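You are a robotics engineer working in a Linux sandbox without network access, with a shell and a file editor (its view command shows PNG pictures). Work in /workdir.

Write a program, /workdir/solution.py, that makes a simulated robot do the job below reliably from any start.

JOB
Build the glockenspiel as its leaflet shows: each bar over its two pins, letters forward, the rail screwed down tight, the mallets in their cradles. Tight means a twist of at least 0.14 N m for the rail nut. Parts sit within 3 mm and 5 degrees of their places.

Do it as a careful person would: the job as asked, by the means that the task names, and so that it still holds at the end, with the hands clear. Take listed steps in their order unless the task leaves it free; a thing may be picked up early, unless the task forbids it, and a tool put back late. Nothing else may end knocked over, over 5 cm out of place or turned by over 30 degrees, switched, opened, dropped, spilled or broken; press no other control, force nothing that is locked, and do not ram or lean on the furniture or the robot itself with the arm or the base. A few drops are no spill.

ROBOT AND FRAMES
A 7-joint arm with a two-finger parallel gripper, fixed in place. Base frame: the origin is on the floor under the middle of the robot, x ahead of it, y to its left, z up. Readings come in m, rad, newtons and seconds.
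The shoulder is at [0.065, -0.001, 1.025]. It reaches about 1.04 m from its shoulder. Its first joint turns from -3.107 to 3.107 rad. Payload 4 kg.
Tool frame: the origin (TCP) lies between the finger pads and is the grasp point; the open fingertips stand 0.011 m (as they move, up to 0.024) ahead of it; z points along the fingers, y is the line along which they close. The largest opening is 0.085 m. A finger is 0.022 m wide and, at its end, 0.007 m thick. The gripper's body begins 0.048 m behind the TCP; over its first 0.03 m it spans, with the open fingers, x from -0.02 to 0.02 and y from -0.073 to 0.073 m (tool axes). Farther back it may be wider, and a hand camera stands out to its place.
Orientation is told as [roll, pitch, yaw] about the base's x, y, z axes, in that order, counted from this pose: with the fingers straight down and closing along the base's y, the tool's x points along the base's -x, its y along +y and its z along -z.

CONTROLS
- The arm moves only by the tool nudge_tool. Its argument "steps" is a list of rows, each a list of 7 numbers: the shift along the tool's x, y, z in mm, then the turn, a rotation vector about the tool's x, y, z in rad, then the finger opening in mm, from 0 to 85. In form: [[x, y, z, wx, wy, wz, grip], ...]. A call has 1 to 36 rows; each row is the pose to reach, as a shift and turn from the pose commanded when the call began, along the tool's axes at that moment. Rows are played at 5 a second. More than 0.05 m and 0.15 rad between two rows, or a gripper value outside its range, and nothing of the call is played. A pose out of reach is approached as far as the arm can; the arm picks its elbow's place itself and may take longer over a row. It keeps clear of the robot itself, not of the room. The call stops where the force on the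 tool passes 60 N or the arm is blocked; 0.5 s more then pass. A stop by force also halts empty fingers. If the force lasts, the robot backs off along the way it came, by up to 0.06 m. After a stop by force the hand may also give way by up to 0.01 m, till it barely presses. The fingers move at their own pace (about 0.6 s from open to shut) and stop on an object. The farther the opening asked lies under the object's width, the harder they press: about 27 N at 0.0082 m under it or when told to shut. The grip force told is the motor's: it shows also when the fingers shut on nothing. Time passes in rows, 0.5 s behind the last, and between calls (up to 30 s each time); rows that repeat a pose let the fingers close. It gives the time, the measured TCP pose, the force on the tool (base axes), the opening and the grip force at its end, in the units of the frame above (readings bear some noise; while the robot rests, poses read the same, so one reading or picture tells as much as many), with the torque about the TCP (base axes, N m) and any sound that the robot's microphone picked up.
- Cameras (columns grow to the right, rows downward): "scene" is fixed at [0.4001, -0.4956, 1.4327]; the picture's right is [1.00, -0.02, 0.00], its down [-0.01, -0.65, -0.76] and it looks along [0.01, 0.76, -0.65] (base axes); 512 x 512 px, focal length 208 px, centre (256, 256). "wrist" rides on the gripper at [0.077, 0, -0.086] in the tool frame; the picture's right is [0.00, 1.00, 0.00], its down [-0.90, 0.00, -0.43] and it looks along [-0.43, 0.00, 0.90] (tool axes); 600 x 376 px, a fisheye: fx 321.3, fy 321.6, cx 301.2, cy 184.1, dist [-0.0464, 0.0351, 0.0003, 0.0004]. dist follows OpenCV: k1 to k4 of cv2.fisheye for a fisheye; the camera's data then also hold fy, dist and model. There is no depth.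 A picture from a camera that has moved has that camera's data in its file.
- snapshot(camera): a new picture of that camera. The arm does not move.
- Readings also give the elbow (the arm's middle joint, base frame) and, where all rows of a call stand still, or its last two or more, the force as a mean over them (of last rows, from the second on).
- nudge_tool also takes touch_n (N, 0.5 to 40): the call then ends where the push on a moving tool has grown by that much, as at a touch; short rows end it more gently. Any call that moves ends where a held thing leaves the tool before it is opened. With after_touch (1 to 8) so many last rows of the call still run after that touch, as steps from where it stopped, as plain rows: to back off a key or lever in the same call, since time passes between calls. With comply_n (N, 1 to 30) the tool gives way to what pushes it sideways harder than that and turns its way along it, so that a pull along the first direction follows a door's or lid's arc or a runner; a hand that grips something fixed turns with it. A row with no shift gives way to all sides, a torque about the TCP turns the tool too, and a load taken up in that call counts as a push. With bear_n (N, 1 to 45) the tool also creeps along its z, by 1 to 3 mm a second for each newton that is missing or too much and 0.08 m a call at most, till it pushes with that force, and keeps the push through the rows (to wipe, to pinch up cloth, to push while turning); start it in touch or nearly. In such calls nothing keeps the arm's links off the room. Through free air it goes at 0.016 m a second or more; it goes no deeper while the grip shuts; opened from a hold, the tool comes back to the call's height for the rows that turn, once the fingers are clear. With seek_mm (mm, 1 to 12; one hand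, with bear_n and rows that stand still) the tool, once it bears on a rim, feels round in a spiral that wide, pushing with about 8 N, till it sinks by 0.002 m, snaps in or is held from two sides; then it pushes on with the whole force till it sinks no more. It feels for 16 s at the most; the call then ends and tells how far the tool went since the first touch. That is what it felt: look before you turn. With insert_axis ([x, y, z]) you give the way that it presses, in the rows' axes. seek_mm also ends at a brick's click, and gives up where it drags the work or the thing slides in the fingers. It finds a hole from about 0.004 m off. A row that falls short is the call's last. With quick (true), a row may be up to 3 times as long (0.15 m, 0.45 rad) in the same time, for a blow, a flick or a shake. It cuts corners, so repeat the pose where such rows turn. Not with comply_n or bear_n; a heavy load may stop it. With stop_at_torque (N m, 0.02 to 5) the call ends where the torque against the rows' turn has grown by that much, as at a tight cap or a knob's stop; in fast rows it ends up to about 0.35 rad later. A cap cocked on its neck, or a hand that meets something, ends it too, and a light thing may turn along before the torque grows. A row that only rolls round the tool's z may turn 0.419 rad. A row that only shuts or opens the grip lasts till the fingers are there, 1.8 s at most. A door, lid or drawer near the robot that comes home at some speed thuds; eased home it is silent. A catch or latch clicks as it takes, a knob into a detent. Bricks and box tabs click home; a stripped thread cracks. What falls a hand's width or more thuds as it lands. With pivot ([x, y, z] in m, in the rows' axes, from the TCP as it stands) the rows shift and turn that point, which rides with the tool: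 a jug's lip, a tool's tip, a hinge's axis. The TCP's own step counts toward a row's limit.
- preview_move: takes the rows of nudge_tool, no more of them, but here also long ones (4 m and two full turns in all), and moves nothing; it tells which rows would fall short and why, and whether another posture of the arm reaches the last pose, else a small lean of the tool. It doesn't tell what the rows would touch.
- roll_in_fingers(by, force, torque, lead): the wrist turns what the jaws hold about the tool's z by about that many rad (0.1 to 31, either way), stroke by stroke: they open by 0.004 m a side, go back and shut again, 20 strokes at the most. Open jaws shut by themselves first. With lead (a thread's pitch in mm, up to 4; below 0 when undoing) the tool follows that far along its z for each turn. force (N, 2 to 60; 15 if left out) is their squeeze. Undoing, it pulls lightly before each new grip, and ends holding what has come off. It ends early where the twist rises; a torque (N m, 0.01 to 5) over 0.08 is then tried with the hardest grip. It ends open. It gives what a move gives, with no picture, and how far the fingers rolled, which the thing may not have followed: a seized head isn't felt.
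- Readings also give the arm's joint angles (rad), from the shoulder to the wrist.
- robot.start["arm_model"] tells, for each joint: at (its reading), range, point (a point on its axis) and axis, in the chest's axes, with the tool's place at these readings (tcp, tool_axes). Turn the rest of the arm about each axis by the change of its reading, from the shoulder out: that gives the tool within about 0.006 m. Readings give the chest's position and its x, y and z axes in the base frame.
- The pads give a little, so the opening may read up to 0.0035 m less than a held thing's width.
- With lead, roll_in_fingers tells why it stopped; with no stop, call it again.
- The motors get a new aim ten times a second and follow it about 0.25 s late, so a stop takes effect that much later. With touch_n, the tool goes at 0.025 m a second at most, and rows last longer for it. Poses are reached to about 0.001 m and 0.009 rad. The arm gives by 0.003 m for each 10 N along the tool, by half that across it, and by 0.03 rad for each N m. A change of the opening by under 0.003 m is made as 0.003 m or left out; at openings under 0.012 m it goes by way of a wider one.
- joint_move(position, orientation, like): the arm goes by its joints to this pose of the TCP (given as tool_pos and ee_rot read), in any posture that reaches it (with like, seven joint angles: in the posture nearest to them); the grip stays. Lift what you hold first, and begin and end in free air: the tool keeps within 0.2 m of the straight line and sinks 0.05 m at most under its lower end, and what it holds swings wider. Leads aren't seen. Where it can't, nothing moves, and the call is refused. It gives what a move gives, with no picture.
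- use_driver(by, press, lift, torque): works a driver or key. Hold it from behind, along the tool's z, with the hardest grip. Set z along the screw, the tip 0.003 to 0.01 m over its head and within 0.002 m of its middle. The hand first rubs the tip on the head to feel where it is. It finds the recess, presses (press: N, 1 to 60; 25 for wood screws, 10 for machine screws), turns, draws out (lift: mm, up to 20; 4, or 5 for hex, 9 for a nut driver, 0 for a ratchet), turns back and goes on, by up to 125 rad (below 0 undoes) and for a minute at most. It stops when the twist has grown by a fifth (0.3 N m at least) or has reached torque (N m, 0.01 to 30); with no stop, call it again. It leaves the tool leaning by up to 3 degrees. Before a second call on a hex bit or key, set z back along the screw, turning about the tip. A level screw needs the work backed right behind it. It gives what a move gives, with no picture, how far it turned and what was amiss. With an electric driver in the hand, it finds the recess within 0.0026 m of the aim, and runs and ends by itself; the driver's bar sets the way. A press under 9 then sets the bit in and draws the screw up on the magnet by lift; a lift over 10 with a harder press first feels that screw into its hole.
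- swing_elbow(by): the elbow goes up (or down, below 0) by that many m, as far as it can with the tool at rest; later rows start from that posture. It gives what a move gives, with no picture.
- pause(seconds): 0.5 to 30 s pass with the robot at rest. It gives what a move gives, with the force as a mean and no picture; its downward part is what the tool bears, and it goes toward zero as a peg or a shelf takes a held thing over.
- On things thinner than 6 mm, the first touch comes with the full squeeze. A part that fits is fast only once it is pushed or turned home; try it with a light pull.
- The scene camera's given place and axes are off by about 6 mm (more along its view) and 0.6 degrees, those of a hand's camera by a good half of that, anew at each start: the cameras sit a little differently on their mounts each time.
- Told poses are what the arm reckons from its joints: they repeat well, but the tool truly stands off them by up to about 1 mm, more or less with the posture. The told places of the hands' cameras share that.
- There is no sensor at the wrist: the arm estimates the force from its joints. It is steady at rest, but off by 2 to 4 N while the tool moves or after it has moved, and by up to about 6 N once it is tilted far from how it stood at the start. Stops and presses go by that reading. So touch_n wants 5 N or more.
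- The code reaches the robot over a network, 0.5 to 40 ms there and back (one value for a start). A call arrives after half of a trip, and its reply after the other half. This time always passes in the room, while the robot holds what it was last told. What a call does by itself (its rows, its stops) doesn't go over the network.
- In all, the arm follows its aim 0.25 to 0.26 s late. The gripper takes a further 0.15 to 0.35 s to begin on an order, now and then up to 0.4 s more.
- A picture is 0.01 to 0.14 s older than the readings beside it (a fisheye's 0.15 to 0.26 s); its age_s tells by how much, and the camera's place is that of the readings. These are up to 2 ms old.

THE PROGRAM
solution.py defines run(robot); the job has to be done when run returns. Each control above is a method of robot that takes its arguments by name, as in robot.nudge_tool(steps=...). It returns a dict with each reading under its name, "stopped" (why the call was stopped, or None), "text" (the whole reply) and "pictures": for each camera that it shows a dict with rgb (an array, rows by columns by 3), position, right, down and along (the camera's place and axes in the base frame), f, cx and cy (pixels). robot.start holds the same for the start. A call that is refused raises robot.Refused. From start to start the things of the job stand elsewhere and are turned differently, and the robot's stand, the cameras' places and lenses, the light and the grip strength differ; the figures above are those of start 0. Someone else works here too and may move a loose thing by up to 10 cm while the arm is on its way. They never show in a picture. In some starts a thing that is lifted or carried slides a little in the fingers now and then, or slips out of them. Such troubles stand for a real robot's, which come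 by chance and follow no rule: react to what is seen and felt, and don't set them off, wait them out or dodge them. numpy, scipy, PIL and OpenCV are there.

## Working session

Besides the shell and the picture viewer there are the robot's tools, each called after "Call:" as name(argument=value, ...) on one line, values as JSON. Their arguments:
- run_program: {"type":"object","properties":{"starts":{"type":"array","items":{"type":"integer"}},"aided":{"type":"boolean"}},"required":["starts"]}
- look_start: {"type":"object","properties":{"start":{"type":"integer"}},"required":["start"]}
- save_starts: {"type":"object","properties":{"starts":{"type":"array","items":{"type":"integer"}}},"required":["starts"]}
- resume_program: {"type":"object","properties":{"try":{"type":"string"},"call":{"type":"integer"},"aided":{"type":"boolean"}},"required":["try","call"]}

Start 0 reads:
time_s: 0.0
tool_pos: [0.1077, 0.4469, 1.0272]
ee_rot: [0.0, 0.0, 0.0]
ft_force: [0.0, 0.0, 0.0]
ft_torque: [0.0, 0.0, 0.0]
width: 0.0853
gripper_force: 0.0
joint angles: [1.414, 0.358, -0.068, 1.48, 0.024, 1.306, 1.656]
elbow: [0.088, 0.1441, 1.4188]
chest position: [-0.0002, -0.0, 1.0249]
chest axes: [[1.0, 0.0, 0.0], [0.0, 1.0, 0.0], [0.0, 0.0, 1.0]]
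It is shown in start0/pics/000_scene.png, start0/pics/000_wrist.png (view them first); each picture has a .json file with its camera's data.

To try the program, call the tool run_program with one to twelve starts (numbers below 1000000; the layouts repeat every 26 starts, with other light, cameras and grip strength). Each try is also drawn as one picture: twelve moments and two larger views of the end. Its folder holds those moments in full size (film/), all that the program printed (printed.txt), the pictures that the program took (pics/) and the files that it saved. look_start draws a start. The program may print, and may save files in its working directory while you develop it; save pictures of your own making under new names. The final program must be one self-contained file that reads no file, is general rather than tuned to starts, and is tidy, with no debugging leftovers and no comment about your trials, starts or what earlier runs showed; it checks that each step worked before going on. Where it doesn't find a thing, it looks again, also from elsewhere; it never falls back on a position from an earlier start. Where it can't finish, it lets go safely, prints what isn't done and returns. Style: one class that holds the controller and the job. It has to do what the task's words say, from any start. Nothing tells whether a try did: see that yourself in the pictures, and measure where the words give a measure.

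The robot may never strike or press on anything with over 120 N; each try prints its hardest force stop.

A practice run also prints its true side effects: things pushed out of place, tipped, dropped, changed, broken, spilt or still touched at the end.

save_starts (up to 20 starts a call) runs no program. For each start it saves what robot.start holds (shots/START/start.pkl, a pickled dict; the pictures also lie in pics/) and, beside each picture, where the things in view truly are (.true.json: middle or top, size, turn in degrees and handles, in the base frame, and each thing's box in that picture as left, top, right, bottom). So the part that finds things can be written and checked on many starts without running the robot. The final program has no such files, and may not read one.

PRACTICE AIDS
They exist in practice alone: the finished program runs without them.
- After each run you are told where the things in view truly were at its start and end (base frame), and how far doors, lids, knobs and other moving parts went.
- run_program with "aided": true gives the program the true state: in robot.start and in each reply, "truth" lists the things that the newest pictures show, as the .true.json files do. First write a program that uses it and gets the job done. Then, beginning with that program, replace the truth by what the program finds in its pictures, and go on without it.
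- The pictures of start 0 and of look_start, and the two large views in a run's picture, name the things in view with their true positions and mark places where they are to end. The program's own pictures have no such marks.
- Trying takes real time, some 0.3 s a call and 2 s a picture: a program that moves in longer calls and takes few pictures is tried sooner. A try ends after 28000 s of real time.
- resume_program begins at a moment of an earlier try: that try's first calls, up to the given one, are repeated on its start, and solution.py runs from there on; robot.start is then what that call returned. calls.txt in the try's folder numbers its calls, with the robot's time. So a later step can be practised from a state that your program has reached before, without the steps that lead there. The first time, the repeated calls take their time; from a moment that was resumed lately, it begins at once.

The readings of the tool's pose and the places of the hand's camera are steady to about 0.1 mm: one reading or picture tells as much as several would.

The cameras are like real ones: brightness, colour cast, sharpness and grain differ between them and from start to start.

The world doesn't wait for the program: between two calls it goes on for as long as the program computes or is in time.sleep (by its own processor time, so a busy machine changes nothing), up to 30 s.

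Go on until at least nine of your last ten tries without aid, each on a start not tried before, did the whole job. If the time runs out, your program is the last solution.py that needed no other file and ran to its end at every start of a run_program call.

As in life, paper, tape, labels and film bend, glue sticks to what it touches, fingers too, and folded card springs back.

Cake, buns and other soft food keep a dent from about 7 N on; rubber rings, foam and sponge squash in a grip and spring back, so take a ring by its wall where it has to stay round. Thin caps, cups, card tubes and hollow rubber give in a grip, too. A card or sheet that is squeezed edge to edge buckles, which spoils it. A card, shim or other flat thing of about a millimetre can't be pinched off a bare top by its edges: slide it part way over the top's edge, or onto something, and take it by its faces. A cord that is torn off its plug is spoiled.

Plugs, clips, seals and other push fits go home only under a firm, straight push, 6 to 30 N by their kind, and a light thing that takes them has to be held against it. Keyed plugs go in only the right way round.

```bash
cd /workdir && ls -laR . | head -50 && cat start0/pics/*.json; nproc; free -g; python3 -V
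```

```text
.:
total 16
drwxr-xr-x  4 agent agent 4096 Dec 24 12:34 .
drwxr-xr-x 22 root  root  4096 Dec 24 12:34 ..
drwxr-xr-x  2 agent agent 4096 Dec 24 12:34 pics
drwxr-xr-x  3 agent agent 4096 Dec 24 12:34 start0

./pics:
total 8
drwxr-xr-x 2 agent agent 4096 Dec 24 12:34 .
drwxr-xr-x 4 agent agent 4096 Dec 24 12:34 ..

./start0:
total 12
drwxr-xr-x 3 agent agent 4096 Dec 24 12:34 .
drwxr-xr-x 4 agent agent 4096 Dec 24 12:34 ..
drwxr-xr-x 2 agent agent 4096 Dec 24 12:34 pics

./start0/pics:
total 880
drwxr-xr-x 2 agent agent   4096 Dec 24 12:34 .
drwxr-xr-x 3 agent agent   4096 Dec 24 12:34 ..
-rw-r--r-- 1 agent agent    198 Jan  1  1970 000_scene.json
-rw-r--r-- 1 agent agent 505086 Jan  1  1970 000_scene.png
-rw-r--r-- 1 agent agent    272 Jan  1  1970 000_wrist.json
-rw-r--r-- 1 agent agent 373816 Jan  1  1970 000_wrist.png
{"position": [0.4001, -0.4956, 1.4327], "right": [0.9998, -0.0184, 0.0], "down": [-0.012, -0.6535, -0.7568], "along": [0.0139, 0.7567, -0.6536], "f": 208.2, "cx": 256.0, "cy": 256.0, "age_s": 0.057}{"position": [0.0311, 0.4469, 1.1139], "right": [-0.0005, 1.0, -0.0013], "down": [0.9024, 0.0011, 0.4309], "along": [0.4309, -0.001, -0.9024], "f": 321.3, "cx": 301.2, "cy": 184.1, "fy": 321.6, "dist": [-0.0464, 0.0351, 0.0003, 0.0004], "model": "fisheye", "age_s": 0.181}2
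               total        used        free      shared  buff/cache   available
Mem:               3           0           3           0           0           3
Swap:              0           0           0
Python 3.13.15
```

View /workdir/start0/pics/000_scene.png

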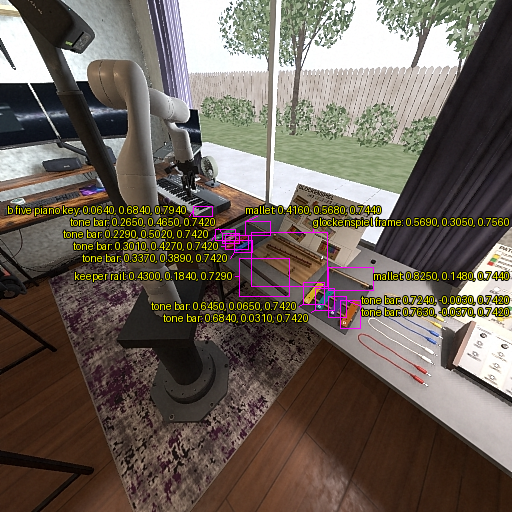

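View /workdir/start0/pics/000_wrist.png

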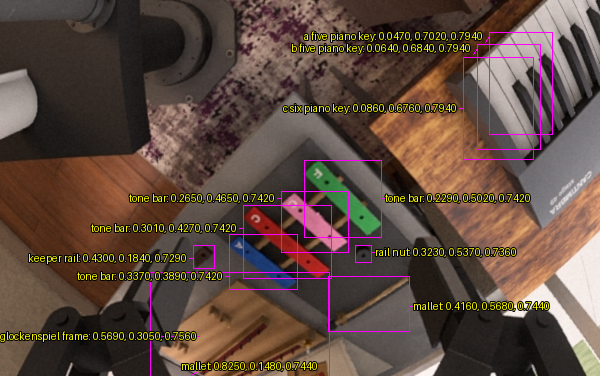

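Call:
save_starts(starts=[0,1,2,3,4,5,6,7,8,9,10,11,12])

```text
shots/0: start.pkl, pics/000_scene.true.json, pics/000_wrist.true.json
shots/1: start.pkl, pics/000_scene.true.json, pics/000_wrist.true.json
shots/2: start.pkl, pics/000_scene.true.json, pics/000_wrist.true.json
shots/3: start.pkl, pics/000_scene.true.json, pics/000_wrist.true.json
shots/4: start.pkl, pics/000_scene.true.json, pics/000_wrist.true.json
shots/5: start.pkl, pics/000_scene.true.json, pics/000_wrist.true.json
shots/6: start.pkl, pics/000_scene.true.json, pics/000_wrist.true.json
shots/7: start.pkl, pics/000_scene.true.json, pics/000_wrist.true.json
shots/8: start.pkl, pics/000_scene.true.json, pics/000_wrist.true.json
shots/9: start.pkl, pics/000_scene.true.json, pics/000_wrist.true.json
shots/10: start.pkl, pics/000_scene.true.json, pics/000_wrist.true.json
shots/11: start.pkl, pics/000_scene.true.json, pics/000_wrist.true.json
shots/12: start.pkl, pics/000_scene.true.json, pics/000_wrist.true.json
```

Call:
look_start(start=1)

```text
time_s: 0.0
tool_pos: [0.2438, 0.4029, 1.039]
ee_rot: [0.002, 0.0, 0.0]
ft_force: [0.0, 0.0, 0.0]
ft_torque: [0.0, 0.0, 0.0]
width: 0.0851
gripper_force: 0.1
joint angles: [1.138, 0.332, -0.002, 1.477, 0.0, 1.332, 2.002]
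elbow: [0.122, 0.1219, 1.4229]
chest position: [0.0001, -0.0001, 1.0247]
chest axes: [[1.0, 0.0, 0.0], [0.0, 1.0, 0.0], [0.0, 0.0, 1.0]]
pictures: runs/002_start1/pics/000_scene.png, runs/002_start1/pics/000_wrist.png
```

Call:
save_starts(starts=[13,14,15,16,17,18,19,20,21,22,23,24,25])

```text
shots/13: start.pkl, pics/000_scene.true.json, pics/000_wrist.true.json
shots/14: start.pkl, pics/000_scene.true.json, pics/000_wrist.true.json
shots/15: start.pkl, pics/000_scene.true.json, pics/000_wrist.true.json
shots/16: start.pkl, pics/000_scene.true.json, pics/000_wrist.true.json
shots/17: start.pkl, pics/000_scene.true.json, pics/000_wrist.true.json
shots/18: start.pkl, pics/000_scene.true.json, pics/000_wrist.true.json
shots/19: start.pkl, pics/000_scene.true.json, pics/000_wrist.true.json
shots/20: start.pkl, pics/000_scene.true.json, pics/000_wrist.true.json
shots/21: start.pkl, pics/000_scene.true.json, pics/000_wrist.true.json
shots/22: start.pkl, pics/000_scene.true.json, pics/000_wrist.true.json
shots/23: start.pkl, pics/000_scene.true.json, pics/000_wrist.true.json
shots/24: start.pkl, pics/000_scene.true.json, pics/000_wrist.true.json
shots/25: start.pkl, pics/000_scene.true.json, pics/000_wrist.true.json
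```

```bash
cd /workdir && ls -R shots/0 && cat shots/0/pics/*.true.json && python3 -c "
import pickle
d=pickle.load(open('shots/0/start.pkl','rb'))
for k,v in d.items():
    if k=='pictures':
        for c,p in v.items(): print(c,{a:(b if a!='rgb' else b.shape) for a,b in p.items()})
    else: print(k,v)
"; pip list 2>/dev/null
```

```text
shots/0:
pics
start.pkl

shots/0/pics:
000_scene.json
000_scene.png
000_scene.true.json
000_wrist.json
000_wrist.png
000_wrist.true.json
{"time_s": 0.0, "things": [{"name": "glockenspiel frame", "centre": [0.569, 0.305, 0.756], "size": [0.32, 0.215, 0.062], "yaw": -45.0, "tilt": 0, "foot_top_z": [0.725, 0.787], "box": [251, 232, 327, 286]}, {"name": "tone bar", "centre": [0.301, 0.427, 0.742], "size": [0.025, 0.15, 0.005], "yaw": -46.0, "tilt": 0, "foot_top_z": [0.74, 0.745], "box": [225, 235, 248, 249]}, {"name": "tone bar", "centre": [0.763, -0.037, 0.742], "size": [0.025, 0.142, 0.005], "yaw": -41.0, "tilt": 0, "foot_top_z": [0.74, 0.745], "box": [340, 300, 360, 328]}, {"name": "tone bar", "centre": [0.645, 0.065, 0.742], "size": [0.025, 0.134, 0.005], "yaw": -41.0, "tilt": 0, "foot_top_z": [0.74, 0.745], "box": [303, 282, 324, 304]}, {"name": "tone bar", "centre": [0.229, 0.502, 0.742], "size": [0.025, 0.13, 0.005], "yaw": -46.0, "tilt": 0, "foot_top_z": [0.74, 0.745], "box": [215, 229, 235, 240]}, {"name": "tone bar", "centre": [0.684, 0.031, 0.742], "size": [0.025, 0.123, 0.005], "yaw": -41.0, "tilt": 0, "foot_top_z": [0.74, 0.745], "box": [315, 288, 334, 310]}, {"name": "tone bar", "centre": [0.337, 0.389, 0.742], "size": [0.025, 0.116, 0.005], "yaw": -46.0, "tilt": 0, "foot_top_z": [0.74, 0.745], "box": [234, 240, 252, 252]}, {"name": "tone bar", "centre": [0.724, -0.003, 0.742], "size": [0.025, 0.109, 0.005], "yaw": -41.0,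 "tilt": 0, "foot_top_z": [0.74, 0.745], "box": [328, 296, 346, 317]}, {"name": "tone bar", "centre": [0.265, 0.465, 0.742], "size": [0.025, 0.106, 0.005], "yaw": -46.0, "tilt": 0, "foot_top_z": [0.74, 0.745], "box": [222, 233, 239, 243]}, {"name": "keeper rail", "centre": [0.43, 0.184, 0.729], "size": [0.316, 0.018, 0.008], "yaw": -48.0, "tilt": 0, "foot_top_z": [0.725, 0.733], "box": [239, 258, 289, 296]}, {"name": "mallet", "centre": [0.416, 0.568, 0.744], "size": [0.207, 0.019, 0.019], "yaw": -46.0, "tilt": 9, "foot_top_z": [0.733, 0.755], "box": [245, 221, 270, 235]}, {"name": "mallet", "centre": [0.825, 0.148, 0.744], "size": [0.207, 0.019, 0.019], "yaw": -41.0, "tilt": 9, "foot_top_z": [0.733, 0.755], "box": [328, 267, 373, 290]}, {"name": "rail nut", "centre": [0.323, 0.537, 0.736], "size": [0.02, 0.02, 0.012], "yaw": -44.0, "tilt": 0, "foot_top_z": [0.73, 0.742]}, {"name": "c six piano key", "centre": [0.086, 0.676, 0.794], "moves": "turns", "axis": [0.7, -0.71, 0.0], "pivot": [0.183, 0.772, 0.795], "now": -0.0, "shut_open": [0.0, 3.0]}, {"name": "b five piano key", "centre": [0.064, 0.684, 0.794], "moves": "turns", "axis": [0.7, -0.71, 0.0], "pivot": [0.167, 0.789, 0.795], "now": -0.0, "shut_open": [0.0, 3.0], "box": [193, 206, 212, 216]}, {"name": "a five piano key", "centre": [0.047, 0.702, 0.794], "moves": "turns", "axis": [0.7, -0.71, 0.0], "pivot": [0.15, 0.805, 0.795], "now": -0.0, "shut_open": [0.0, 3.0]}]}{"time_s": 0.0, "things": [{"name": "glockenspiel frame", "centre": [0.569, 0.305, 0.756], "size": [0.32, 0.215, 0.062], "yaw": -45.0, "tilt": 0, "foot_top_z": [0.725, 0.787], "box": [150, 272, 329, 401]}, {"name": "tone bar", "centre": [0.301, 0.427, 0.742], "size": [0.025, 0.15, 0.005], "yaw": -46.0, "tilt": 0, "foot_top_z": [0.74, 0.745], "box": [243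, 205, 331, 278]}, {"name": "tone bar", "centre": [0.763, -0.037, 0.742], "size": [0.025, 0.142, 0.005], "yaw": -41.0, "tilt": 0, "foot_top_z": [0.74, 0.745]}, {"name": "tone bar", "centre": [0.645, 0.065, 0.742], "size": [0.025, 0.134, 0.005], "yaw": -41.0, "tilt": 0, "foot_top_z": [0.74, 0.745]}, {"name": "tone bar", "centre": [0.229, 0.502, 0.742], "size": [0.025, 0.13, 0.005], "yaw": -46.0, "tilt": 0, "foot_top_z": [0.74, 0.745], "box": [304, 160, 381, 237]}, {"name": "tone bar", "centre": [0.684, 0.031, 0.742], "size": [0.025, 0.123, 0.005], "yaw": -41.0, "tilt": 0, "foot_top_z": [0.74, 0.745]}, {"name": "tone bar", "centre": [0.337, 0.389, 0.742], "size": [0.025, 0.116, 0.005], "yaw": -46.0, "tilt": 0, "foot_top_z": [0.74, 0.745], "box": [229, 234, 297, 289]}, {"name": "tone bar", "centre": [0.724, -0.003, 0.742], "size": [0.025, 0.109, 0.005], "yaw": -41.0, "tilt": 0, "foot_top_z": [0.74, 0.745]}, {"name": "tone bar", "centre": [0.265, 0.465, 0.742], "size": [0.025, 0.106, 0.005], "yaw": -46.0, "tilt": 0, "foot_top_z": [0.74, 0.745], "box": [281, 191, 348, 252]}, {"name": "keeper rail", "centre": [0.43, 0.184, 0.729], "size": [0.316, 0.018, 0.008], "yaw": -48.0, "tilt": 0, "foot_top_z": [0.725, 0.733], "box": [193, 245, 214, 268]}, {"name": "mallet", "centre": [0.416, 0.568, 0.744], "size": [0.207, 0.019, 0.019], "yaw": -46.0, "tilt": 9, "foot_top_z": [0.733, 0.755], "box": [328, 276, 409, 331]}, {"name": "mallet", "centre": [0.825, 0.148, 0.744], "size": [0.207, 0.019, 0.019], "yaw": -41.0, "tilt": 9, "foot_top_z": [0.733, 0.755], "box": [181, 381, 211, 402]}, {"name": "rail nut", "centre": [0.323, 0.537, 0.736], "size": [0.02, 0.02, 0.012], "yaw": -44.0, "tilt": 0, "foot_top_z": [0.73, 0.742], "box": [355, 245, 371, 262]}, {"name": "c six piano key", "centre": [0.086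, 0.676, 0.794], "moves": "turns", "axis": [0.7, -0.71, 0.0], "pivot": [0.183, 0.772, 0.795], "now": -0.0, "shut_open": [0.0, 3.0], "box": [463, 57, 533, 159]}, {"name": "b five piano key", "centre": [0.064, 0.684, 0.794], "moves": "turns", "axis": [0.7, -0.71, 0.0], "pivot": [0.167, 0.789, 0.795], "now": -0.0, "shut_open": [0.0, 3.0], "box": [477, 44, 540, 149]}, {"name": "a five piano key", "centre": [0.047, 0.702, 0.794], "moves": "turns", "axis": [0.7, -0.71, 0.0], "pivot": [0.15, 0.805, 0.795], "now": -0.0, "shut_open": [0.0, 3.0], "box": [489, 32, 552, 134]}]}stopped None
text time_s: 0.0
tool_pos: [0.1077, 0.4469, 1.0272]
ee_rot: [0.0, 0.0, 0.0]
ft_force: [0.0, 0.0, 0.0]
ft_torque: [0.0, 0.0, 0.0]
width: 0.0853
gripper_force: 0.0
joint angles: [1.414, 0.358, -0.068, 1.48, 0.024, 1.306, 1.656]
elbow: [0.088, 0.1441, 1.4188]
chest position: [-0.0002, -0.0, 1.0249]
chest axes: [[1.0, 0.0, 0.0], [0.0, 1.0, 0.0], [0.0, 0.0, 1.0]]
time_s 0.0
tool_pos [0.1077, 0.4469, 1.0272]
ee_rot [0.0, 0.0, 0.0]
ft_force [0.0, 0.0, 0.0]
ft_torque [0.0, 0.0, 0.0]
width 0.0853
gripper_force 0.0
joint angles [1.414, 0.358, -0.068, 1.48, 0.024, 1.306, 1.656]
elbow [0.088, 0.1441, 1.4188]
chest position [-0.0002, -0.0, 1.0249]
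chest axes [[1.0, 0.0, 0.0], [0.0, 1.0, 0.0], [0.0, 0.0, 1.0]]
scene {'position': array([ 0.4001, -0.4956,  1.4327]), 'right': array([ 0.9998, -0.0184,  0.    ]), 'down': array([-0.012 , -0.6535, -0.7568]), 'along': array([ 0.0139,  0.7567, -0.6536]), 'f': 208.2, 'cx': 256.0, 'cy': 256.0, 'age_s': 0.057, 'rgb': (512, 512, 3)}
wrist {'position': array([0.0311, 0.4469, 1.1139]), 'right': array([-5.0e-04,  1.0e+00, -1.3e-03]), 'down': array([0.9024, 0.0011, 0.4309]), 'along': array([ 0.4309, -0.001 , -0.9024]), 'f': 321.3, 'cx': 301.2, 'cy': 184.1, 'fy': 321.6, 'dist': array([-0.0464,  0.0351,  0.0003,  0.0004]), 'model': 'fisheye', 'age_s': 0.181, 'rgb': (376, 600, 3)}
arm_model {'at': [1.41407, 0.35744, -0.06842, 1.47969, 0.02496, 1.30533, 1.65667], 'range': [[-3.05433, 3.05433], [-2.19911, 2.19911], [-3.05433, 3.05433], [0.03491, 2.53073], [-3.05433, 3.05433], [-2.04204, 2.04204], [-3.05433, 3.05433]], 'point': [[0.06, 0.0, -0.1284], [0.0653, -0.0008, 0.0], [0.0831, 0.0709, 0.1971], [0.0882, 0.1441, 0.3943], [0.0992, 0.3451, 0.3398], [0.1078, 0.447, 0.312], [0.1077, 0.447, 0.1445]], 'axis': [[0.0, 0.0, 1.0], [-0.9877, 0.1561, 0.0], [-0.0546, -0.3456, -0.9368], [-0.9954, 0.0925, 0.0239], [-0.083, -0.9614, 0.2624], [-0.9963, 0.086, -0.0001], [-0.0001, 0.0001, 1.0]], 'slides': [False, False, False, False, False, False, False], 'tcp': [0.1077, 0.447, 0.0025], 'tool_axes': [[-1.0, 0.0002, -0.0001], [0.0002, 1.0, -0.0001], [0.0001, -0.0001, -1.0]]}
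```

View /workdir/runs/002_start1/pics/000_scene.png

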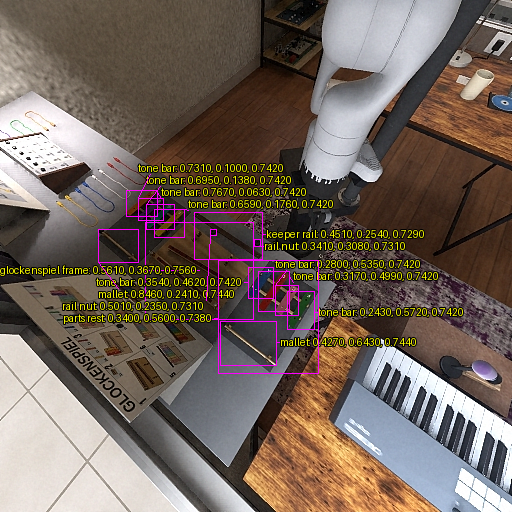

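View /workdir/runs/002_start1/pics/000_wrist.png

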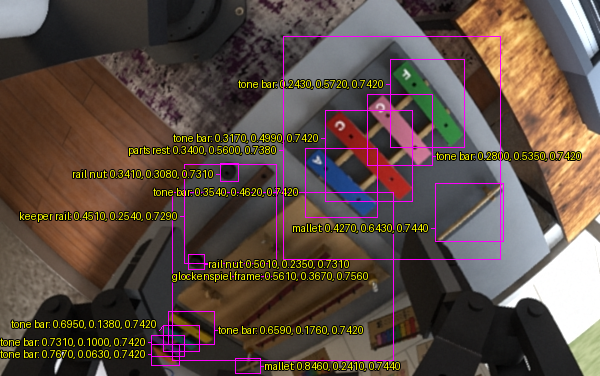

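```bash
cd /workdir && python3 -c "
import json,pickle,numpy as np
for s in range(26):
    d=pickle.load(open(f'shots/{s}/start.pkl','rb'))
    T={}
    for c in ['scene','wrist']:
        for t in json.load(open(f'shots/{s}/pics/000_{c}.true.json'))['things']:
            T[(t['name'],tuple(t['centre']))]=t
    print('==',s,d['tool_pos'],d['ee_rot'],d['pictures']['scene']['position'],d['pictures']['scene']['f'], d['joint angles'])
    for (n,c),t in T.items():
        if 'piano' in n: continue
        if n=='tone bar' and s>3: continue
        print('  ',n,c,t.get('size'),t.get('yaw'),t.get('tilt'),t.get('foot_top_z'))
"
```

```text
== 0 [0.1077, 0.4469, 1.0272] [0.0, 0.0, 0.0] [ 0.4001 -0.4956  1.4327] 208.2 [1.414, 0.358, -0.068, 1.48, 0.024, 1.306, 1.656]
   glockenspiel frame (0.569, 0.305, 0.756) [0.32, 0.215, 0.062] -45.0 0 [0.725, 0.787]
   tone bar (0.301, 0.427, 0.742) [0.025, 0.15, 0.005] -46.0 0 [0.74, 0.745]
   tone bar (0.763, -0.037, 0.742) [0.025, 0.142, 0.005] -41.0 0 [0.74, 0.745]
   tone bar (0.645, 0.065, 0.742) [0.025, 0.134, 0.005] -41.0 0 [0.74, 0.745]
   tone bar (0.229, 0.502, 0.742) [0.025, 0.13, 0.005] -46.0 0 [0.74, 0.745]
   tone bar (0.684, 0.031, 0.742) [0.025, 0.123, 0.005] -41.0 0 [0.74, 0.745]
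   tone bar (0.337, 0.389, 0.742) [0.025, 0.116, 0.005] -46.0 0 [0.74, 0.745]
   tone bar (0.724, -0.003, 0.742) [0.025, 0.109, 0.005] -41.0 0 [0.74, 0.745]
   tone bar (0.265, 0.465, 0.742) [0.025, 0.106, 0.005] -46.0 0 [0.74, 0.745]
   keeper rail (0.43, 0.184, 0.729) [0.316, 0.018, 0.008] -48.0 0 [0.725, 0.733]
   mallet (0.416, 0.568, 0.744) [0.207, 0.019, 0.019] -46.0 9 [0.733, 0.755]
   mallet (0.825, 0.148, 0.744) [0.207, 0.019, 0.019] -41.0 9 [0.733, 0.755]
   rail nut (0.323, 0.537, 0.736) [0.02, 0.02, 0.012] -44.0 0 [0.73, 0.742]
== 1 [0.2438, 0.4029, 1.039] [0.002, 0.0, 0.0] [0.3993 0.6458 1.4262] 212.3 [1.138, 0.332, -0.002, 1.477, 0.0, 1.332, 2.002]
   glockenspiel frame (0.561, 0.367, 0.756) [0.32, 0.215, 0.062] -46.0 0 [0.725, 0.787]
   tone bar (0.317, 0.499, 0.742) [0.025, 0.15, 0.005] -45.0 0 [0.74, 0.745]
   tone bar (0.767, 0.063, 0.742) [0.025, 0.142, 0.005] -46.0 0 [0.74, 0.745]
   tone bar (0.659, 0.176, 0.742) [0.025, 0.134, 0.005] -46.0 0 [0.74, 0.745]
   tone bar (0.243, 0.572, 0.742) [0.025, 0.13, 0.005] -45.0 0 [0.74, 0.745]
   tone bar (0.695, 0.138, 0.742) [0.025, 0.123, 0.005] -46.0 0 [0.74, 0.745]
   tone bar (0.354, 0.462, 0.742) [0.025, 0.116, 0.005] -45.0 0 [0.74, 0.745]
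   tone bar (0.731, 0.1, 0.742) [0.025, 0.109, 0.005] -46.0 0 [0.74, 0.745]
   tone bar (0.28, 0.535, 0.742) [0.025, 0.106, 0.005] -45.0 0 [0.74, 0.745]
   keeper rail (0.451, 0.254, 0.729) [0.316, 0.018, 0.008] -45.0 0 [0.725, 0.733]
   mallet (0.427, 0.643, 0.744) [0.207, 0.019, 0.019] -45.0 9 [0.733, 0.755]
   mallet (0.846, 0.241, 0.744) [0.207, 0.019, 0.019] -46.0 9 [0.733, 0.755]
   rail nut (0.341, 0.308, 0.731) [0.02, 0.02, 0.012] -34.0 0 [0.725, 0.737]
   rail nut (0.501, 0.235, 0.731) [0.02, 0.02, 0.012] -133.0 0 [0.725, 0.737]
   parts rest (0.34, 0.56, 0.738) [0.2, 0.3, 0.026] -45.0 0 [0.725, 0.751]
== 2 [0.3508, 0.3408, 0.9956] [0.0, 0.0, 0.0] [ 0.4005 -0.495   1.4335] 207.2 [0.775, 0.38, -0.124, 1.555, 0.049, 1.21, 2.234]
   glockenspiel frame (0.464, 0.327, 0.756) [0.32, 0.215, 0.062] -49.0 0 [0.725, 0.787]
   tone bar (0.189, 0.451, 0.742) [0.025, 0.15, 0.005] -45.0 0 [0.74, 0.745]
   tone bar (0.647, -0.009, 0.742) [0.025, 0.142, 0.005] -45.0 0 [0.74, 0.745]
   tone bar (0.536, 0.101, 0.742) [0.025, 0.134, 0.005] -45.0 0 [0.74, 0.745]
   tone bar (0.116, 0.525, 0.742) [0.025, 0.13, 0.005] -45.0 0 [0.74, 0.745]
   tone bar (0.573, 0.065, 0.742) [0.025, 0.123, 0.005] -45.0 0 [0.74, 0.745]
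   tone bar (0.226, 0.414, 0.742) [0.025, 0.116, 0.005] -45.0 0 [0.74, 0.745]
   tone bar (0.61, 0.028, 0.742) [0.025, 0.109, 0.005] -45.0 0 [0.74, 0.745]
   tone bar (0.153, 0.488, 0.742) [0.025, 0.106, 0.005] -45.0 0 [0.74, 0.745]
   keeper rail (0.359, 0.207, 0.729) [0.316, 0.018, 0.008] -46.0 0 [0.725, 0.733]
   mallet (0.302, 0.594, 0.744) [0.207, 0.019, 0.019] -45.0 9 [0.733, 0.755]
   mallet (0.721, 0.172, 0.744) [0.207, 0.019, 0.019] -45.0 9 [0.733, 0.755]
   rail nut (0.185, 0.585, 0.736) [0.02, 0.02, 0.012] 146.0 0 [0.73, 0.742]
   rail nut (0.394, 0.114, 0.731) [0.02, 0.02, 0.012] 77.0 0 [0.725, 0.737]
   parts rest (0.214, 0.512, 0.738) [0.2, 0.3, 0.026] -45.0 0 [0.725, 0.751]
   glockenspiel leaflet (0.637, 0.522, 0.858) [0.42, 0.193, 0.265] -45.0 0 [0.725, 0.99]
== 3 [0.538, 0.0766, 0.9964] [0.0, 0.0, 0.0] [0.0539 0.6479 1.2727] 239.4 [-0.382, 0.634, -0.958, 1.407, 0.518, 1.365, 2.555]
   glockenspiel frame (0.598, 0.407, 0.756) [0.32, 0.215, 0.062] -50.0 0 [0.725, 0.787]
   tone bar (0.354, 0.538, 0.742) [0.025, 0.15, 0.005] -44.0 0 [0.74, 0.745]
   tone bar (0.788, 0.056, 0.742) [0.025, 0.142, 0.005] -42.0 0 [0.74, 0.745]
   tone bar (0.672, 0.161, 0.742) [0.025, 0.134, 0.005] -42.0 0 [0.74, 0.745]
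   tone bar (0.28, 0.611, 0.742) [0.025, 0.13, 0.005] -44.0 0 [0.74, 0.745]
   tone bar (0.711, 0.126, 0.742) [0.025, 0.123, 0.005] -42.0 0 [0.74, 0.745]
   tone bar (0.391, 0.501, 0.742) [0.025, 0.116, 0.005] -44.0 0 [0.74, 0.745]
   tone bar (0.75, 0.091, 0.742) [0.025, 0.109, 0.005] -42.0 0 [0.74, 0.745]
   tone bar (0.317, 0.574, 0.742) [0.025, 0.106, 0.005] -44.0 0 [0.74, 0.745]
   keeper rail (0.479, 0.284, 0.729) [0.316, 0.018, 0.008] -45.0 0 [0.725, 0.733]
   mallet (0.464, 0.682, 0.744) [0.207, 0.019, 0.019] -44.0 9 [0.733, 0.755]
   mallet (0.854, 0.24, 0.744) [0.207, 0.019, 0.019] -42.0 9 [0.733, 0.755]
   rail nut (0.366, 0.667, 0.736) [0.02, 0.02, 0.012] 82.0 0 [0.73, 0.742]
   rail nut (0.517, 0.195, 0.731) [0.02, 0.02, 0.012] -135.0 0 [0.725, 0.737]
   parts rest (0.77, 0.153, 0.738) [0.2, 0.3, 0.026] -42.0 0 [0.725, 0.751]
   patch lead (0.863, -0.072, 0.728) None None None None
== 4 [0.2316, 0.3969, 1.0006] [0.0, 0.0, 0.0] [ 0.4015 -0.6445  1.2757] 212.5 [1.079, 0.342, -0.112, 1.595, 0.04, 1.208, 1.943]
   glockenspiel frame (0.538, 0.326, 0.756) [0.32, 0.215, 0.062] -40.0 0 [0.725, 0.787]
   keeper rail (0.388, 0.218, 0.729) [0.316, 0.018, 0.008] -41.0 0 [0.725, 0.733]
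   mallet (0.388, 0.609, 0.744) [0.207, 0.019, 0.019] -46.0 9 [0.733, 0.755]
   mallet (0.809, 0.145, 0.744) [0.207, 0.019, 0.019] -47.0 9 [0.733, 0.755]
   rail nut (0.311, 0.589, 0.736) [0.02, 0.02, 0.012] 26.0 0 [0.73, 0.742]
   rail nut (0.533, 0.079, 0.731) [0.02, 0.02, 0.012] -136.0 0 [0.725, 0.737]
   parts rest (0.298, 0.528, 0.738) [0.2, 0.3, 0.026] -46.0 0 [0.725, 0.751]
== 5 [0.5044, 0.1657, 0.983] [0.0, 0.0, -0.002] [ 0.4004 -0.6449  1.2741] 254.3 [-0.108, 0.557, -0.757, 1.473, 0.391, 1.265, 2.45]
   glockenspiel frame (0.559, 0.364, 0.756) [0.32, 0.215, 0.062] -45.0 0 [0.725, 0.787]
   keeper rail (0.427, 0.262, 0.729) [0.316, 0.018, 0.008] 130.0 0 [0.725, 0.733]
   mallet (0.413, 0.643, 0.744) [0.207, 0.019, 0.019] -47.0 9 [0.733, 0.755]
   mallet (0.893, 0.223, 0.744) [0.207, 0.019, 0.019] -46.0 9 [0.733, 0.755]
   rail nut (0.315, 0.679, 0.736) [0.02, 0.02, 0.012] 71.0 0 [0.73, 0.742]
   rail nut (0.772, 0.298, 0.731) [0.02, 0.02, 0.012] 154.0 0 [0.725, 0.737]
   parts rest (0.804, 0.142, 0.738) [0.2, 0.3, 0.026] -46.0 0 [0.725, 0.751]
== 6 [0.4689, -0.0744, 1.0289] [0.0, 0.0, 0.0] [0.3994 0.6469 1.4321] 194.6 [0.297, 0.304, 0.648, 1.606, -0.188, 1.295, -2.761]
   glockenspiel frame (0.538, 0.343, 0.756) [0.32, 0.215, 0.062] -47.0 0 [0.725, 0.787]
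   keeper rail (0.416, 0.204, 0.729) [0.316, 0.018, 0.008] 127.0 0 [0.725, 0.733]
   mallet (0.373, 0.601, 0.744) [0.207, 0.019, 0.019] -46.0 9 [0.733, 0.755]
   mallet (0.814, 0.182, 0.744) [0.207, 0.019, 0.019] -39.0 9 [0.733, 0.755]
   rail nut (0.459, 0.649, 0.731) [0.02, 0.02, 0.012] 75.0 0 [0.725, 0.737]
   rail nut (0.726, 0.188, 0.736) [0.02, 0.02, 0.012] -121.0 0 [0.73, 0.742]
   parts rest (0.736, 0.09, 0.738) [0.2, 0.3, 0.026] -39.0 0 [0.725, 0.751]
   patch lead (0.793, -0.143, 0.728) None None None None
== 7 [0.5431, 0.0308, 0.982] [0.0, -0.002, -0.002] [ 0.2216 -0.645   1.4339] 262.3 [-0.471, 0.639, -0.932, 1.438, 0.517, 1.319, 2.648]
   glockenspiel frame (0.58, 0.255, 0.756) [0.32, 0.215, 0.062] -43.0 0 [0.725, 0.787]
   keeper rail (0.48, 0.144, 0.729) [0.316, 0.018, 0.008] -48.0 0 [0.725, 0.733]
   mallet (0.443, 0.531, 0.744) [0.207, 0.019, 0.019] -42.0 9 [0.733, 0.755]
   mallet (0.885, 0.076, 0.744) [0.207, 0.019, 0.019] -57.0 9 [0.733, 0.755]
   rail nut (0.473, 0.604, 0.731) [0.02, 0.02, 0.012] 112.0 0 [0.725, 0.737]
   rail nut (0.51, 0.037, 0.731) [0.02, 0.02, 0.012] 145.0 0 [0.725, 0.737]
   parts rest (0.781, 0.014, 0.738) [0.2, 0.3, 0.026] -57.0 0 [0.725, 0.751]
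== 8 [0.1354, 0.4176, 1.0021] [-0.002, 0.0, 0.0] [0.221  0.4976 1.2713] 196.2 [1.349, 0.319, -0.054, 1.618, 0.019, 1.204, 1.735]
   glockenspiel frame (0.655, 0.303, 0.756) [0.32, 0.215, 0.062] -49.0 0 [0.725, 0.787]
   keeper rail (0.491, 0.171, 0.729) [0.316, 0.018, 0.008] -47.0 0 [0.725, 0.733]
   mallet (0.493, 0.568, 0.744) [0.207, 0.019, 0.019] -45.0 9 [0.733, 0.755]
   mallet (0.91, 0.151, 0.744) [0.207, 0.019, 0.019] -45.0 9 [0.733, 0.755]
   rail nut (0.267, 0.511, 0.731) [0.02, 0.02, 0.012] -71.0 0 [0.725, 0.737]
== 9 [0.2546, 0.3827, 1.0594] [0.0, 0.0, 0.002] [ 0.4011 -0.6458  1.4327] 201.0 [1.096, 0.291, 0.0, 1.47, 0.0, 1.382, 2.046]
   glockenspiel frame (0.612, 0.251, 0.756) [0.32, 0.215, 0.062] -45.0 0 [0.725, 0.787]
   keeper rail (0.484, 0.145, 0.729) [0.316, 0.018, 0.008] -43.0 0 [0.725, 0.733]
   mallet (0.452, 0.528, 0.744) [0.207, 0.019, 0.019] -48.0 9 [0.733, 0.755]
   mallet (0.871, 0.084, 0.744) [0.207, 0.019, 0.019] -48.0 9 [0.733, 0.755]
   rail nut (0.453, 0.126, 0.731) [0.02, 0.02, 0.012] 131.0 0 [0.725, 0.737]
   parts rest (0.361, 0.45, 0.738) [0.2, 0.3, 0.026] -48.0 0 [0.725, 0.751]
== 10 [0.4663, 0.2792, 1.02] [0.0, 0.0, 0.0] [ 0.2215 -0.4963  1.4328] 246.2 [0.428, 0.48, -0.283, 1.335, 0.133, 1.346, 2.431]
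   glockenspiel frame (0.544, 0.323, 0.756) [0.32, 0.215, 0.062] -45.0 0 [0.725, 0.787]
   keeper rail (0.397, 0.191, 0.729) [0.316, 0.018, 0.008] 131.0 0 [0.725, 0.733]
   mallet (0.392, 0.602, 0.744) [0.207, 0.019, 0.019] -45.0 9 [0.733, 0.755]
   mallet (0.823, 0.202, 0.744) [0.207, 0.019, 0.019] -46.0 9 [0.733, 0.755]
   rail nut (0.338, 0.32, 0.731) [0.02, 0.02, 0.012] 145.0 0 [0.725, 0.737]
   rail nut (0.806, 0.154, 0.736) [0.02, 0.02, 0.012] -119.0 0 [0.73, 0.742]
   glockenspiel leaflet (0.726, 0.519, 0.858) [0.42, 0.193, 0.265] -45.0 0 [0.725, 0.99]
   parts rest (0.305, 0.519, 0.738) [0.2, 0.3, 0.026] -45.0 0 [0.725, 0.751]
== 11 [0.1172, 0.4449, 1.0595] [0.0, 0.0, 0.0] [0.3993 0.6469 1.4316] 194.8 [1.433, 0.337, -0.01, 1.405, 0.003, 1.401, 1.698]
   glockenspiel frame (0.589, 0.305, 0.756) [0.32, 0.215, 0.062] -47.0 0 [0.725, 0.787]
   keeper rail (0.487, 0.155, 0.729) [0.316, 0.018, 0.008] -54.0 0 [0.725, 0.733]
   mallet (0.425, 0.574, 0.744) [0.207, 0.019, 0.019] -45.0 9 [0.733, 0.755]
   mallet (0.863, 0.126, 0.744) [0.207, 0.019, 0.019] -46.0 9 [0.733, 0.755]
   rail nut (0.18, 0.402, 0.731) [0.02, 0.02, 0.012] 14.0 0 [0.725, 0.737]
   rail nut (0.878, 0.221, 0.731) [0.02, 0.02, 0.012] 93.0 0 [0.725, 0.737]
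== 12 [0.4759, -0.0181, 1.0734] [0.0, -0.002, 0.002] [ 0.222  -0.6451  1.4339] 201.1 [2.217, -0.756, 1.442, 1.503, 0.757, 1.707, 2.45]
   glockenspiel frame (0.587, 0.164, 0.756) [0.32, 0.215, 0.062] -43.0 0 [0.725, 0.787]
   keeper rail (0.482, 0.057, 0.729) [0.316, 0.018, 0.008] -48.0 0 [0.725, 0.733]
   mallet (0.475, 0.465, 0.744) [0.207, 0.019, 0.019] -45.0 9 [0.733, 0.755]
   mallet (0.88, 0.017, 0.744) [0.207, 0.019, 0.019] -47.0 9 [0.733, 0.755]
   rail nut (0.536, 0.525, 0.731) [0.02, 0.02, 0.012] 53.0 0 [0.725, 0.737]
   rail nut (0.888, -0.113, 0.735) [0.02, 0.02, 0.012] 94.0 22 [0.724, 0.745]
== 13 [0.4428, 0.1377, 1.0277] [0.002, -0.003, 0.0] [0.2215 0.6467 1.4318] 253.7 [-0.305, 0.389, -0.918, 1.6, 0.318, 1.309, 2.482]
   glockenspiel frame (0.581, 0.23, 0.756) [0.32, 0.215, 0.062] -48.0 0 [0.725, 0.787]
   keeper rail (0.434, 0.083, 0.729) [0.316, 0.018, 0.008] -50.0 0 [0.725, 0.733]
   mallet (0.422, 0.498, 0.744) [0.207, 0.019, 0.019] -45.0 9 [0.733, 0.755]
   mallet (0.826, 0.067, 0.744) [0.207, 0.019, 0.019] -37.0 9 [0.733, 0.755]
   rail nut (0.465, 0.549, 0.731) [0.02, 0.02, 0.012] -92.0 0 [0.725, 0.737]
   rail nut (0.976, 0.057, 0.731) [0.02, 0.02, 0.012] -172.0 0 [0.725, 0.737]
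   parts rest (0.335, 0.415, 0.738) [0.2, 0.3, 0.026] -45.0 0 [0.725, 0.751]
   glockenspiel leaflet (0.746, 0.396, 0.858) [0.42, 0.193, 0.265] -46.0 0 [0.725, 0.99]
== 14 [0.3099, 0.3393, 1.0721] [0.0, 0.002, -0.002] [ 0.4005 -0.4954  1.4329] 216.1 [0.909, 0.269, -0.031, 1.459, 0.007, 1.415, 2.199]
   glockenspiel frame (0.482, 0.36, 0.756) [0.32, 0.215, 0.062] -46.0 0 [0.725, 0.787]
   keeper rail (0.387, 0.248, 0.729) [0.316, 0.018, 0.008] -41.0 0 [0.725, 0.733]
   mallet (0.356, 0.644, 0.744) [0.207, 0.019, 0.019] -43.0 9 [0.733, 0.755]
   mallet (0.776, 0.223, 0.744) [0.207, 0.019, 0.019] -42.0 9 [0.733, 0.755]
   rail nut (0.369, 0.525, 0.736) [0.02, 0.02, 0.012] 1.0 0 [0.73, 0.742]
   rail nut (0.497, 0.076, 0.731) [0.02, 0.02, 0.012] -43.0 0 [0.725, 0.737]
   parts rest (0.271, 0.558, 0.738) [0.2, 0.3, 0.026] -43.0 0 [0.725, 0.751]
== 15 [0.2098, 0.4094, 0.9806] [0.002, -0.003, 0.0] [ 0.4006 -0.496   1.4323] 220.1 [1.169, 0.363, -0.07, 1.628, 0.03, 1.148, 1.895]
   glockenspiel frame (0.6, 0.336, 0.756) [0.32, 0.215, 0.062] -44.0 0 [0.725, 0.787]
   keeper rail (0.468, 0.19, 0.729) [0.316, 0.018, 0.008] -45.0 0 [0.725, 0.733]
   mallet (0.471, 0.613, 0.744) [0.207, 0.019, 0.019] -43.0 9 [0.733, 0.755]
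   mallet (0.901, 0.175, 0.744) [0.207, 0.019, 0.019] -45.0 9 [0.733, 0.755]
   rail nut (0.188, 0.462, 0.731) [0.02, 0.02, 0.012] 110.0 0 [0.725, 0.737]
   rail nut (0.791, 0.188, 0.736) [0.02, 0.02, 0.012] -31.0 0 [0.73, 0.742]
   parts rest (0.386, 0.528, 0.738) [0.2, 0.3, 0.026] -43.0 0 [0.725, 0.751]
== 16 [0.3554, 0.2918, 1.0571] [0.002, 0.0, 0.001] [ 0.2223 -0.6451  1.2741] 227.0 [0.724, 0.26, -0.068, 1.518, 0.017, 1.361, 2.351]
   glockenspiel frame (0.644, 0.369, 0.756) [0.32, 0.215, 0.062] -44.0 0 [0.725, 0.787]
   keeper rail (0.527, 0.207, 0.729) [0.316, 0.018, 0.008] -48.0 0 [0.725, 0.733]
   mallet (0.504, 0.662, 0.744) [0.207, 0.019, 0.019] -46.0 9 [0.733, 0.755]
   mallet (0.924, 0.198, 0.744) [0.207, 0.019, 0.019] -43.0 9 [0.733, 0.755]
   rail nut (0.492, 0.558, 0.736) [0.02, 0.02, 0.012] -128.0 0 [0.73, 0.742]
   rail nut (0.558, 0.255, 0.731) [0.02, 0.02, 0.012] 65.0 0 [0.725, 0.737]
   parts rest (0.415, 0.581, 0.738) [0.2, 0.3, 0.026] -46.0 0 [0.725, 0.751]
== 17 [0.4453, -0.1144, 1.0598] [0.0, 0.0, 0.0] [ 0.0523 -0.496   1.2727] 228.3 [0.044, 0.23, 0.431, 1.566, -0.098, 1.367, -2.745]
   glockenspiel frame (0.605, 0.253, 0.756) [0.32, 0.215, 0.062] -40.0 0 [0.725, 0.787]
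   keeper rail (0.505, 0.127, 0.729) [0.316, 0.018, 0.008] -44.0 0 [0.725, 0.733]
   mallet (0.442, 0.508, 0.744) [0.207, 0.019, 0.019] -45.0 9 [0.733, 0.755]
   mallet (0.9, 0.098, 0.744) [0.207, 0.019, 0.019] -49.0 9 [0.733, 0.755]
   rail nut (0.243, 0.492, 0.731) [0.02, 0.02, 0.012] 164.0 0 [0.725, 0.737]
   rail nut (0.485, 0.082, 0.731) [0.02, 0.02, 0.012] -136.0 0 [0.725, 0.737]
== 18 [0.3519, 0.3154, 0.9827] [0.0, 0.0, 0.0] [0.2209 0.6472 1.2715] 200.4 [0.791, 0.347, -0.042, 1.644, 0.016, 1.15, 2.304]
   glockenspiel frame (0.55, 0.362, 0.756) [0.32, 0.215, 0.062] -42.0 0 [0.725, 0.787]
   keeper rail (0.431, 0.256, 0.729) [0.316, 0.018, 0.008] -42.0 0 [0.725, 0.733]
   mallet (0.422, 0.639, 0.744) [0.207, 0.019, 0.019] -45.0 9 [0.733, 0.755]
   mallet (0.844, 0.234, 0.744) [0.207, 0.019, 0.019] -48.0 9 [0.733, 0.755]
   rail nut (0.434, 0.518, 0.736) [0.02, 0.02, 0.012] 57.0 0 [0.73, 0.742]
   rail nut (0.84, 0.161, 0.736) [0.02, 0.02, 0.012] 151.0 0 [0.73, 0.742]
   parts rest (0.335, 0.556, 0.738) [0.2, 0.3, 0.026] -45.0 0 [0.725, 0.751]
== 19 [0.3864, 0.304, 1.0168] [0.0, 0.0, 0.0] [ 0.222  -0.6449  1.2749] 243.0 [0.66, 0.36, -0.124, 1.515, 0.045, 1.269, 2.353]
   glockenspiel frame (0.559, 0.28, 0.756) [0.32, 0.215, 0.062] -45.0 0 [0.725, 0.787]
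   keeper rail (0.421, 0.079, 0.729) [0.316, 0.018, 0.008] 136.0 0 [0.725, 0.733]
   mallet (0.391, 0.553, 0.744) [0.207, 0.019, 0.019] -41.0 9 [0.733, 0.755]
   mallet (0.805, 0.121, 0.744) [0.207, 0.019, 0.019] -45.0 9 [0.733, 0.755]
   rail nut (0.396, 0.148, 0.731) [0.02, 0.02, 0.012] -91.0 0 [0.725, 0.737]
   rail nut (0.873, 0.211, 0.731) [0.02, 0.02, 0.012] -42.0 0 [0.725, 0.737]
   parts rest (0.309, 0.464, 0.738) [0.2, 0.3, 0.026] -41.0 0 [0.725, 0.751]
   glockenspiel leaflet (0.744, 0.421, 0.858) [0.42, 0.193, 0.265] -43.0 0 [0.725, 0.99]
== 20 [0.333, 0.3169, 1.0511] [0.0, 0.0, -0.002] [ 0.4007 -0.4957  1.2726] 192.2 [0.829, 0.271, -0.037, 1.525, 0.009, 1.346, 2.274]
   glockenspiel frame (0.557, 0.355, 0.756) [0.32, 0.215, 0.062] -50.0 0 [0.725, 0.787]
   keeper rail (0.422, 0.235, 0.729) [0.316, 0.018, 0.008] -45.0 0 [0.725, 0.733]
   mallet (0.394, 0.627, 0.744) [0.207, 0.019, 0.019] -42.0 9 [0.733, 0.755]
   mallet (0.851, 0.22, 0.744) [0.207, 0.019, 0.019] -46.0 9 [0.733, 0.755]
   rail nut (0.529, 0.67, 0.731) [0.02, 0.02, 0.012] -74.0 0 [0.725, 0.737]
   parts rest (0.31, 0.541, 0.738) [0.2, 0.3, 0.026] -42.0 0 [0.725, 0.751]
== 21 [0.3342, 0.2615, 1.0432] [0.0, 0.0, 0.0] [0.3997 0.4984 1.4309] 211.4 [0.661, 0.187, -0.117, 1.662, 0.023, 1.295, 2.358]
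   glockenspiel frame (0.563, 0.285, 0.756) [0.32, 0.215, 0.062] -42.0 0 [0.725, 0.787]
   keeper rail (0.473, 0.147, 0.729) [0.316, 0.018, 0.008] -44.0 0 [0.725, 0.733]
   mallet (0.416, 0.589, 0.744) [0.207, 0.019, 0.019] -44.0 9 [0.733, 0.755]
   mallet (0.911, 0.167, 0.744) [0.207, 0.019, 0.019] -46.0 9 [0.733, 0.755]
   rail nut (0.436, 0.436, 0.731) [0.02, 0.02, 0.012] -13.0 0 [0.725, 0.737]
   rail nut (0.794, 0.261, 0.731) [0.02, 0.02, 0.012] -153.0 0 [0.725, 0.737]
   parts rest (0.33, 0.506, 0.738) [0.2, 0.3, 0.026] -44.0 0 [0.725, 0.751]
== 22 [0.3637, 0.3735, 1.0249] [0.0, 0.0, -0.002] [ 0.2224 -0.6448  1.4352] 207.6 [0.909, 0.429, 0.037, 1.377, -0.016, 1.335, 2.269]
   glockenspiel frame (0.564, 0.282, 0.756) [0.32, 0.215, 0.062] -47.0 0 [0.725, 0.787]
   keeper rail (0.434, 0.191, 0.729) [0.316, 0.018, 0.008] -49.0 0 [0.725, 0.733]
   mallet (0.393, 0.549, 0.744) [0.207, 0.019, 0.019] -44.0 9 [0.733, 0.755]
   mallet (0.83, 0.138, 0.744) [0.207, 0.019, 0.019] -39.0 9 [0.733, 0.755]
   rail nut (0.495, 0.639, 0.731) [0.02, 0.02, 0.012] -30.0 0 [0.725, 0.737]
   parts rest (0.306, 0.465, 0.738) [0.2, 0.3, 0.026] -44.0 0 [0.725, 0.751]
== 23 [0.4083, 0.3584, 0.9827] [0.0, -0.002, 0.0] [ 0.2211 -0.4952  1.4334] 258.9 [0.803, 0.501, 0.007, 1.4, -0.003, 1.239, 2.346]
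   glockenspiel frame (0.551, 0.361, 0.756) [0.32, 0.215, 0.062] -40.0 0 [0.725, 0.787]
   keeper rail (0.424, 0.242, 0.729) [0.316, 0.018, 0.008] -48.0 0 [0.725, 0.733]
   mallet (0.402, 0.627, 0.744) [0.207, 0.019, 0.019] -44.0 9 [0.733, 0.755]
   mallet (0.857, 0.216, 0.744) [0.207, 0.019, 0.019] -41.0 9 [0.733, 0.755]
   rail nut (0.335, 0.621, 0.736) [0.02, 0.02, 0.012] 72.0 0 [0.73, 0.742]
   rail nut (0.959, 0.361, 0.731) [0.02, 0.02, 0.012] 34.0 0 [0.725, 0.737]
   parts rest (0.315, 0.543, 0.738) [0.2, 0.3, 0.026] -44.0 0 [0.725, 0.751]
   glockenspiel leaflet (0.717, 0.572, 0.858) [0.42, 0.193, 0.265] -43.0 0 [0.725, 0.99]
== 24 [0.4695, 0.2739, 1.0689] [0.0, -0.002, -0.002] [ 0.402  -0.496   1.4327] 219.6 [0.469, 0.45, -0.199, 1.211, 0.087, 1.487, 2.484]
   glockenspiel frame (0.591, 0.456, 0.756) [0.32, 0.215, 0.062] -48.0 0 [0.725, 0.787]
   keeper rail (0.472, 0.305, 0.729) [0.316, 0.018, 0.008] -51.0 0 [0.725, 0.733]
   mallet (0.4, 0.683, 0.744) [0.207, 0.019, 0.019] -44.0 9 [0.733, 0.755]
   mallet (0.874, 0.294, 0.744) [0.207, 0.019, 0.019] -44.0 9 [0.733, 0.755]
   rail nut (0.449, 0.368, 0.731) [0.02, 0.02, 0.012] -1.0 0 [0.725, 0.737]
   rail nut (0.591, 0.139, 0.731) [0.02, 0.02, 0.012] 59.0 0 [0.725, 0.737]
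== 25 [0.274, 0.383, 1.0627] [0.0, 0.0, 0.0] [ 0.2217 -0.4949  1.2741] 266.1 [1.037, 0.312, -0.03, 1.429, 0.009, 1.4, 2.075]
   glockenspiel frame (0.561, 0.363, 0.756) [0.32, 0.215, 0.062] -47.0 0 [0.725, 0.787]
   keeper rail (0.433, 0.268, 0.729) [0.316, 0.018, 0.008] -38.0 0 [0.725, 0.733]
   mallet (0.4, 0.618, 0.744) [0.207, 0.019, 0.019] -48.0 9 [0.733, 0.755]
   mallet (0.829, 0.227, 0.744) [0.207, 0.019, 0.019] -34.0 9 [0.733, 0.755]
   rail nut (0.312, 0.615, 0.736) [0.02, 0.02, 0.012] 21.0 0 [0.73, 0.742]
   rail nut (0.89, 0.294, 0.731) [0.02, 0.02, 0.012] 89.0 0 [0.725, 0.737]
   parts rest (0.308, 0.54, 0.738) [0.2, 0.3, 0.026] -48.0 0 [0.725, 0.751]
```

```bash
cd /workdir && mkdir -p v && python3 -c "
import pickle,numpy as np,cv2
for part,rng in enumerate([range(0,9),range(9,18),range(18,26)]):
    W=[];S=[]
    for s in rng:
        d=pickle.load(open(f'shots/{s}/start.pkl','rb'))
        w=d['pictures']['wrist']['rgb'][...,::-1].copy(); cv2.putText(w,str(s),(5,25),0,1,(0,255,255),2); W.append(w)
        w=d['pictures']['scene']['rgb'][...,::-1].copy(); cv2.putText(w,str(s),(5,25),0,1,(0,255,255),2); S.append(w)
    while len(W)<9: W.append(W[0]*0);S.append(S[0]*0)
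    cv2.imwrite(f'v/w{part}.png',np.vstack([np.hstack(W[i:i+3]) for i in (0,3,6)]))
    cv2.imwrite(f'v/s{part}.png',np.vstack([np.hstack(S[i:i+3]) for i in (0,3,6)]))
"
```

```text
(no output)
```

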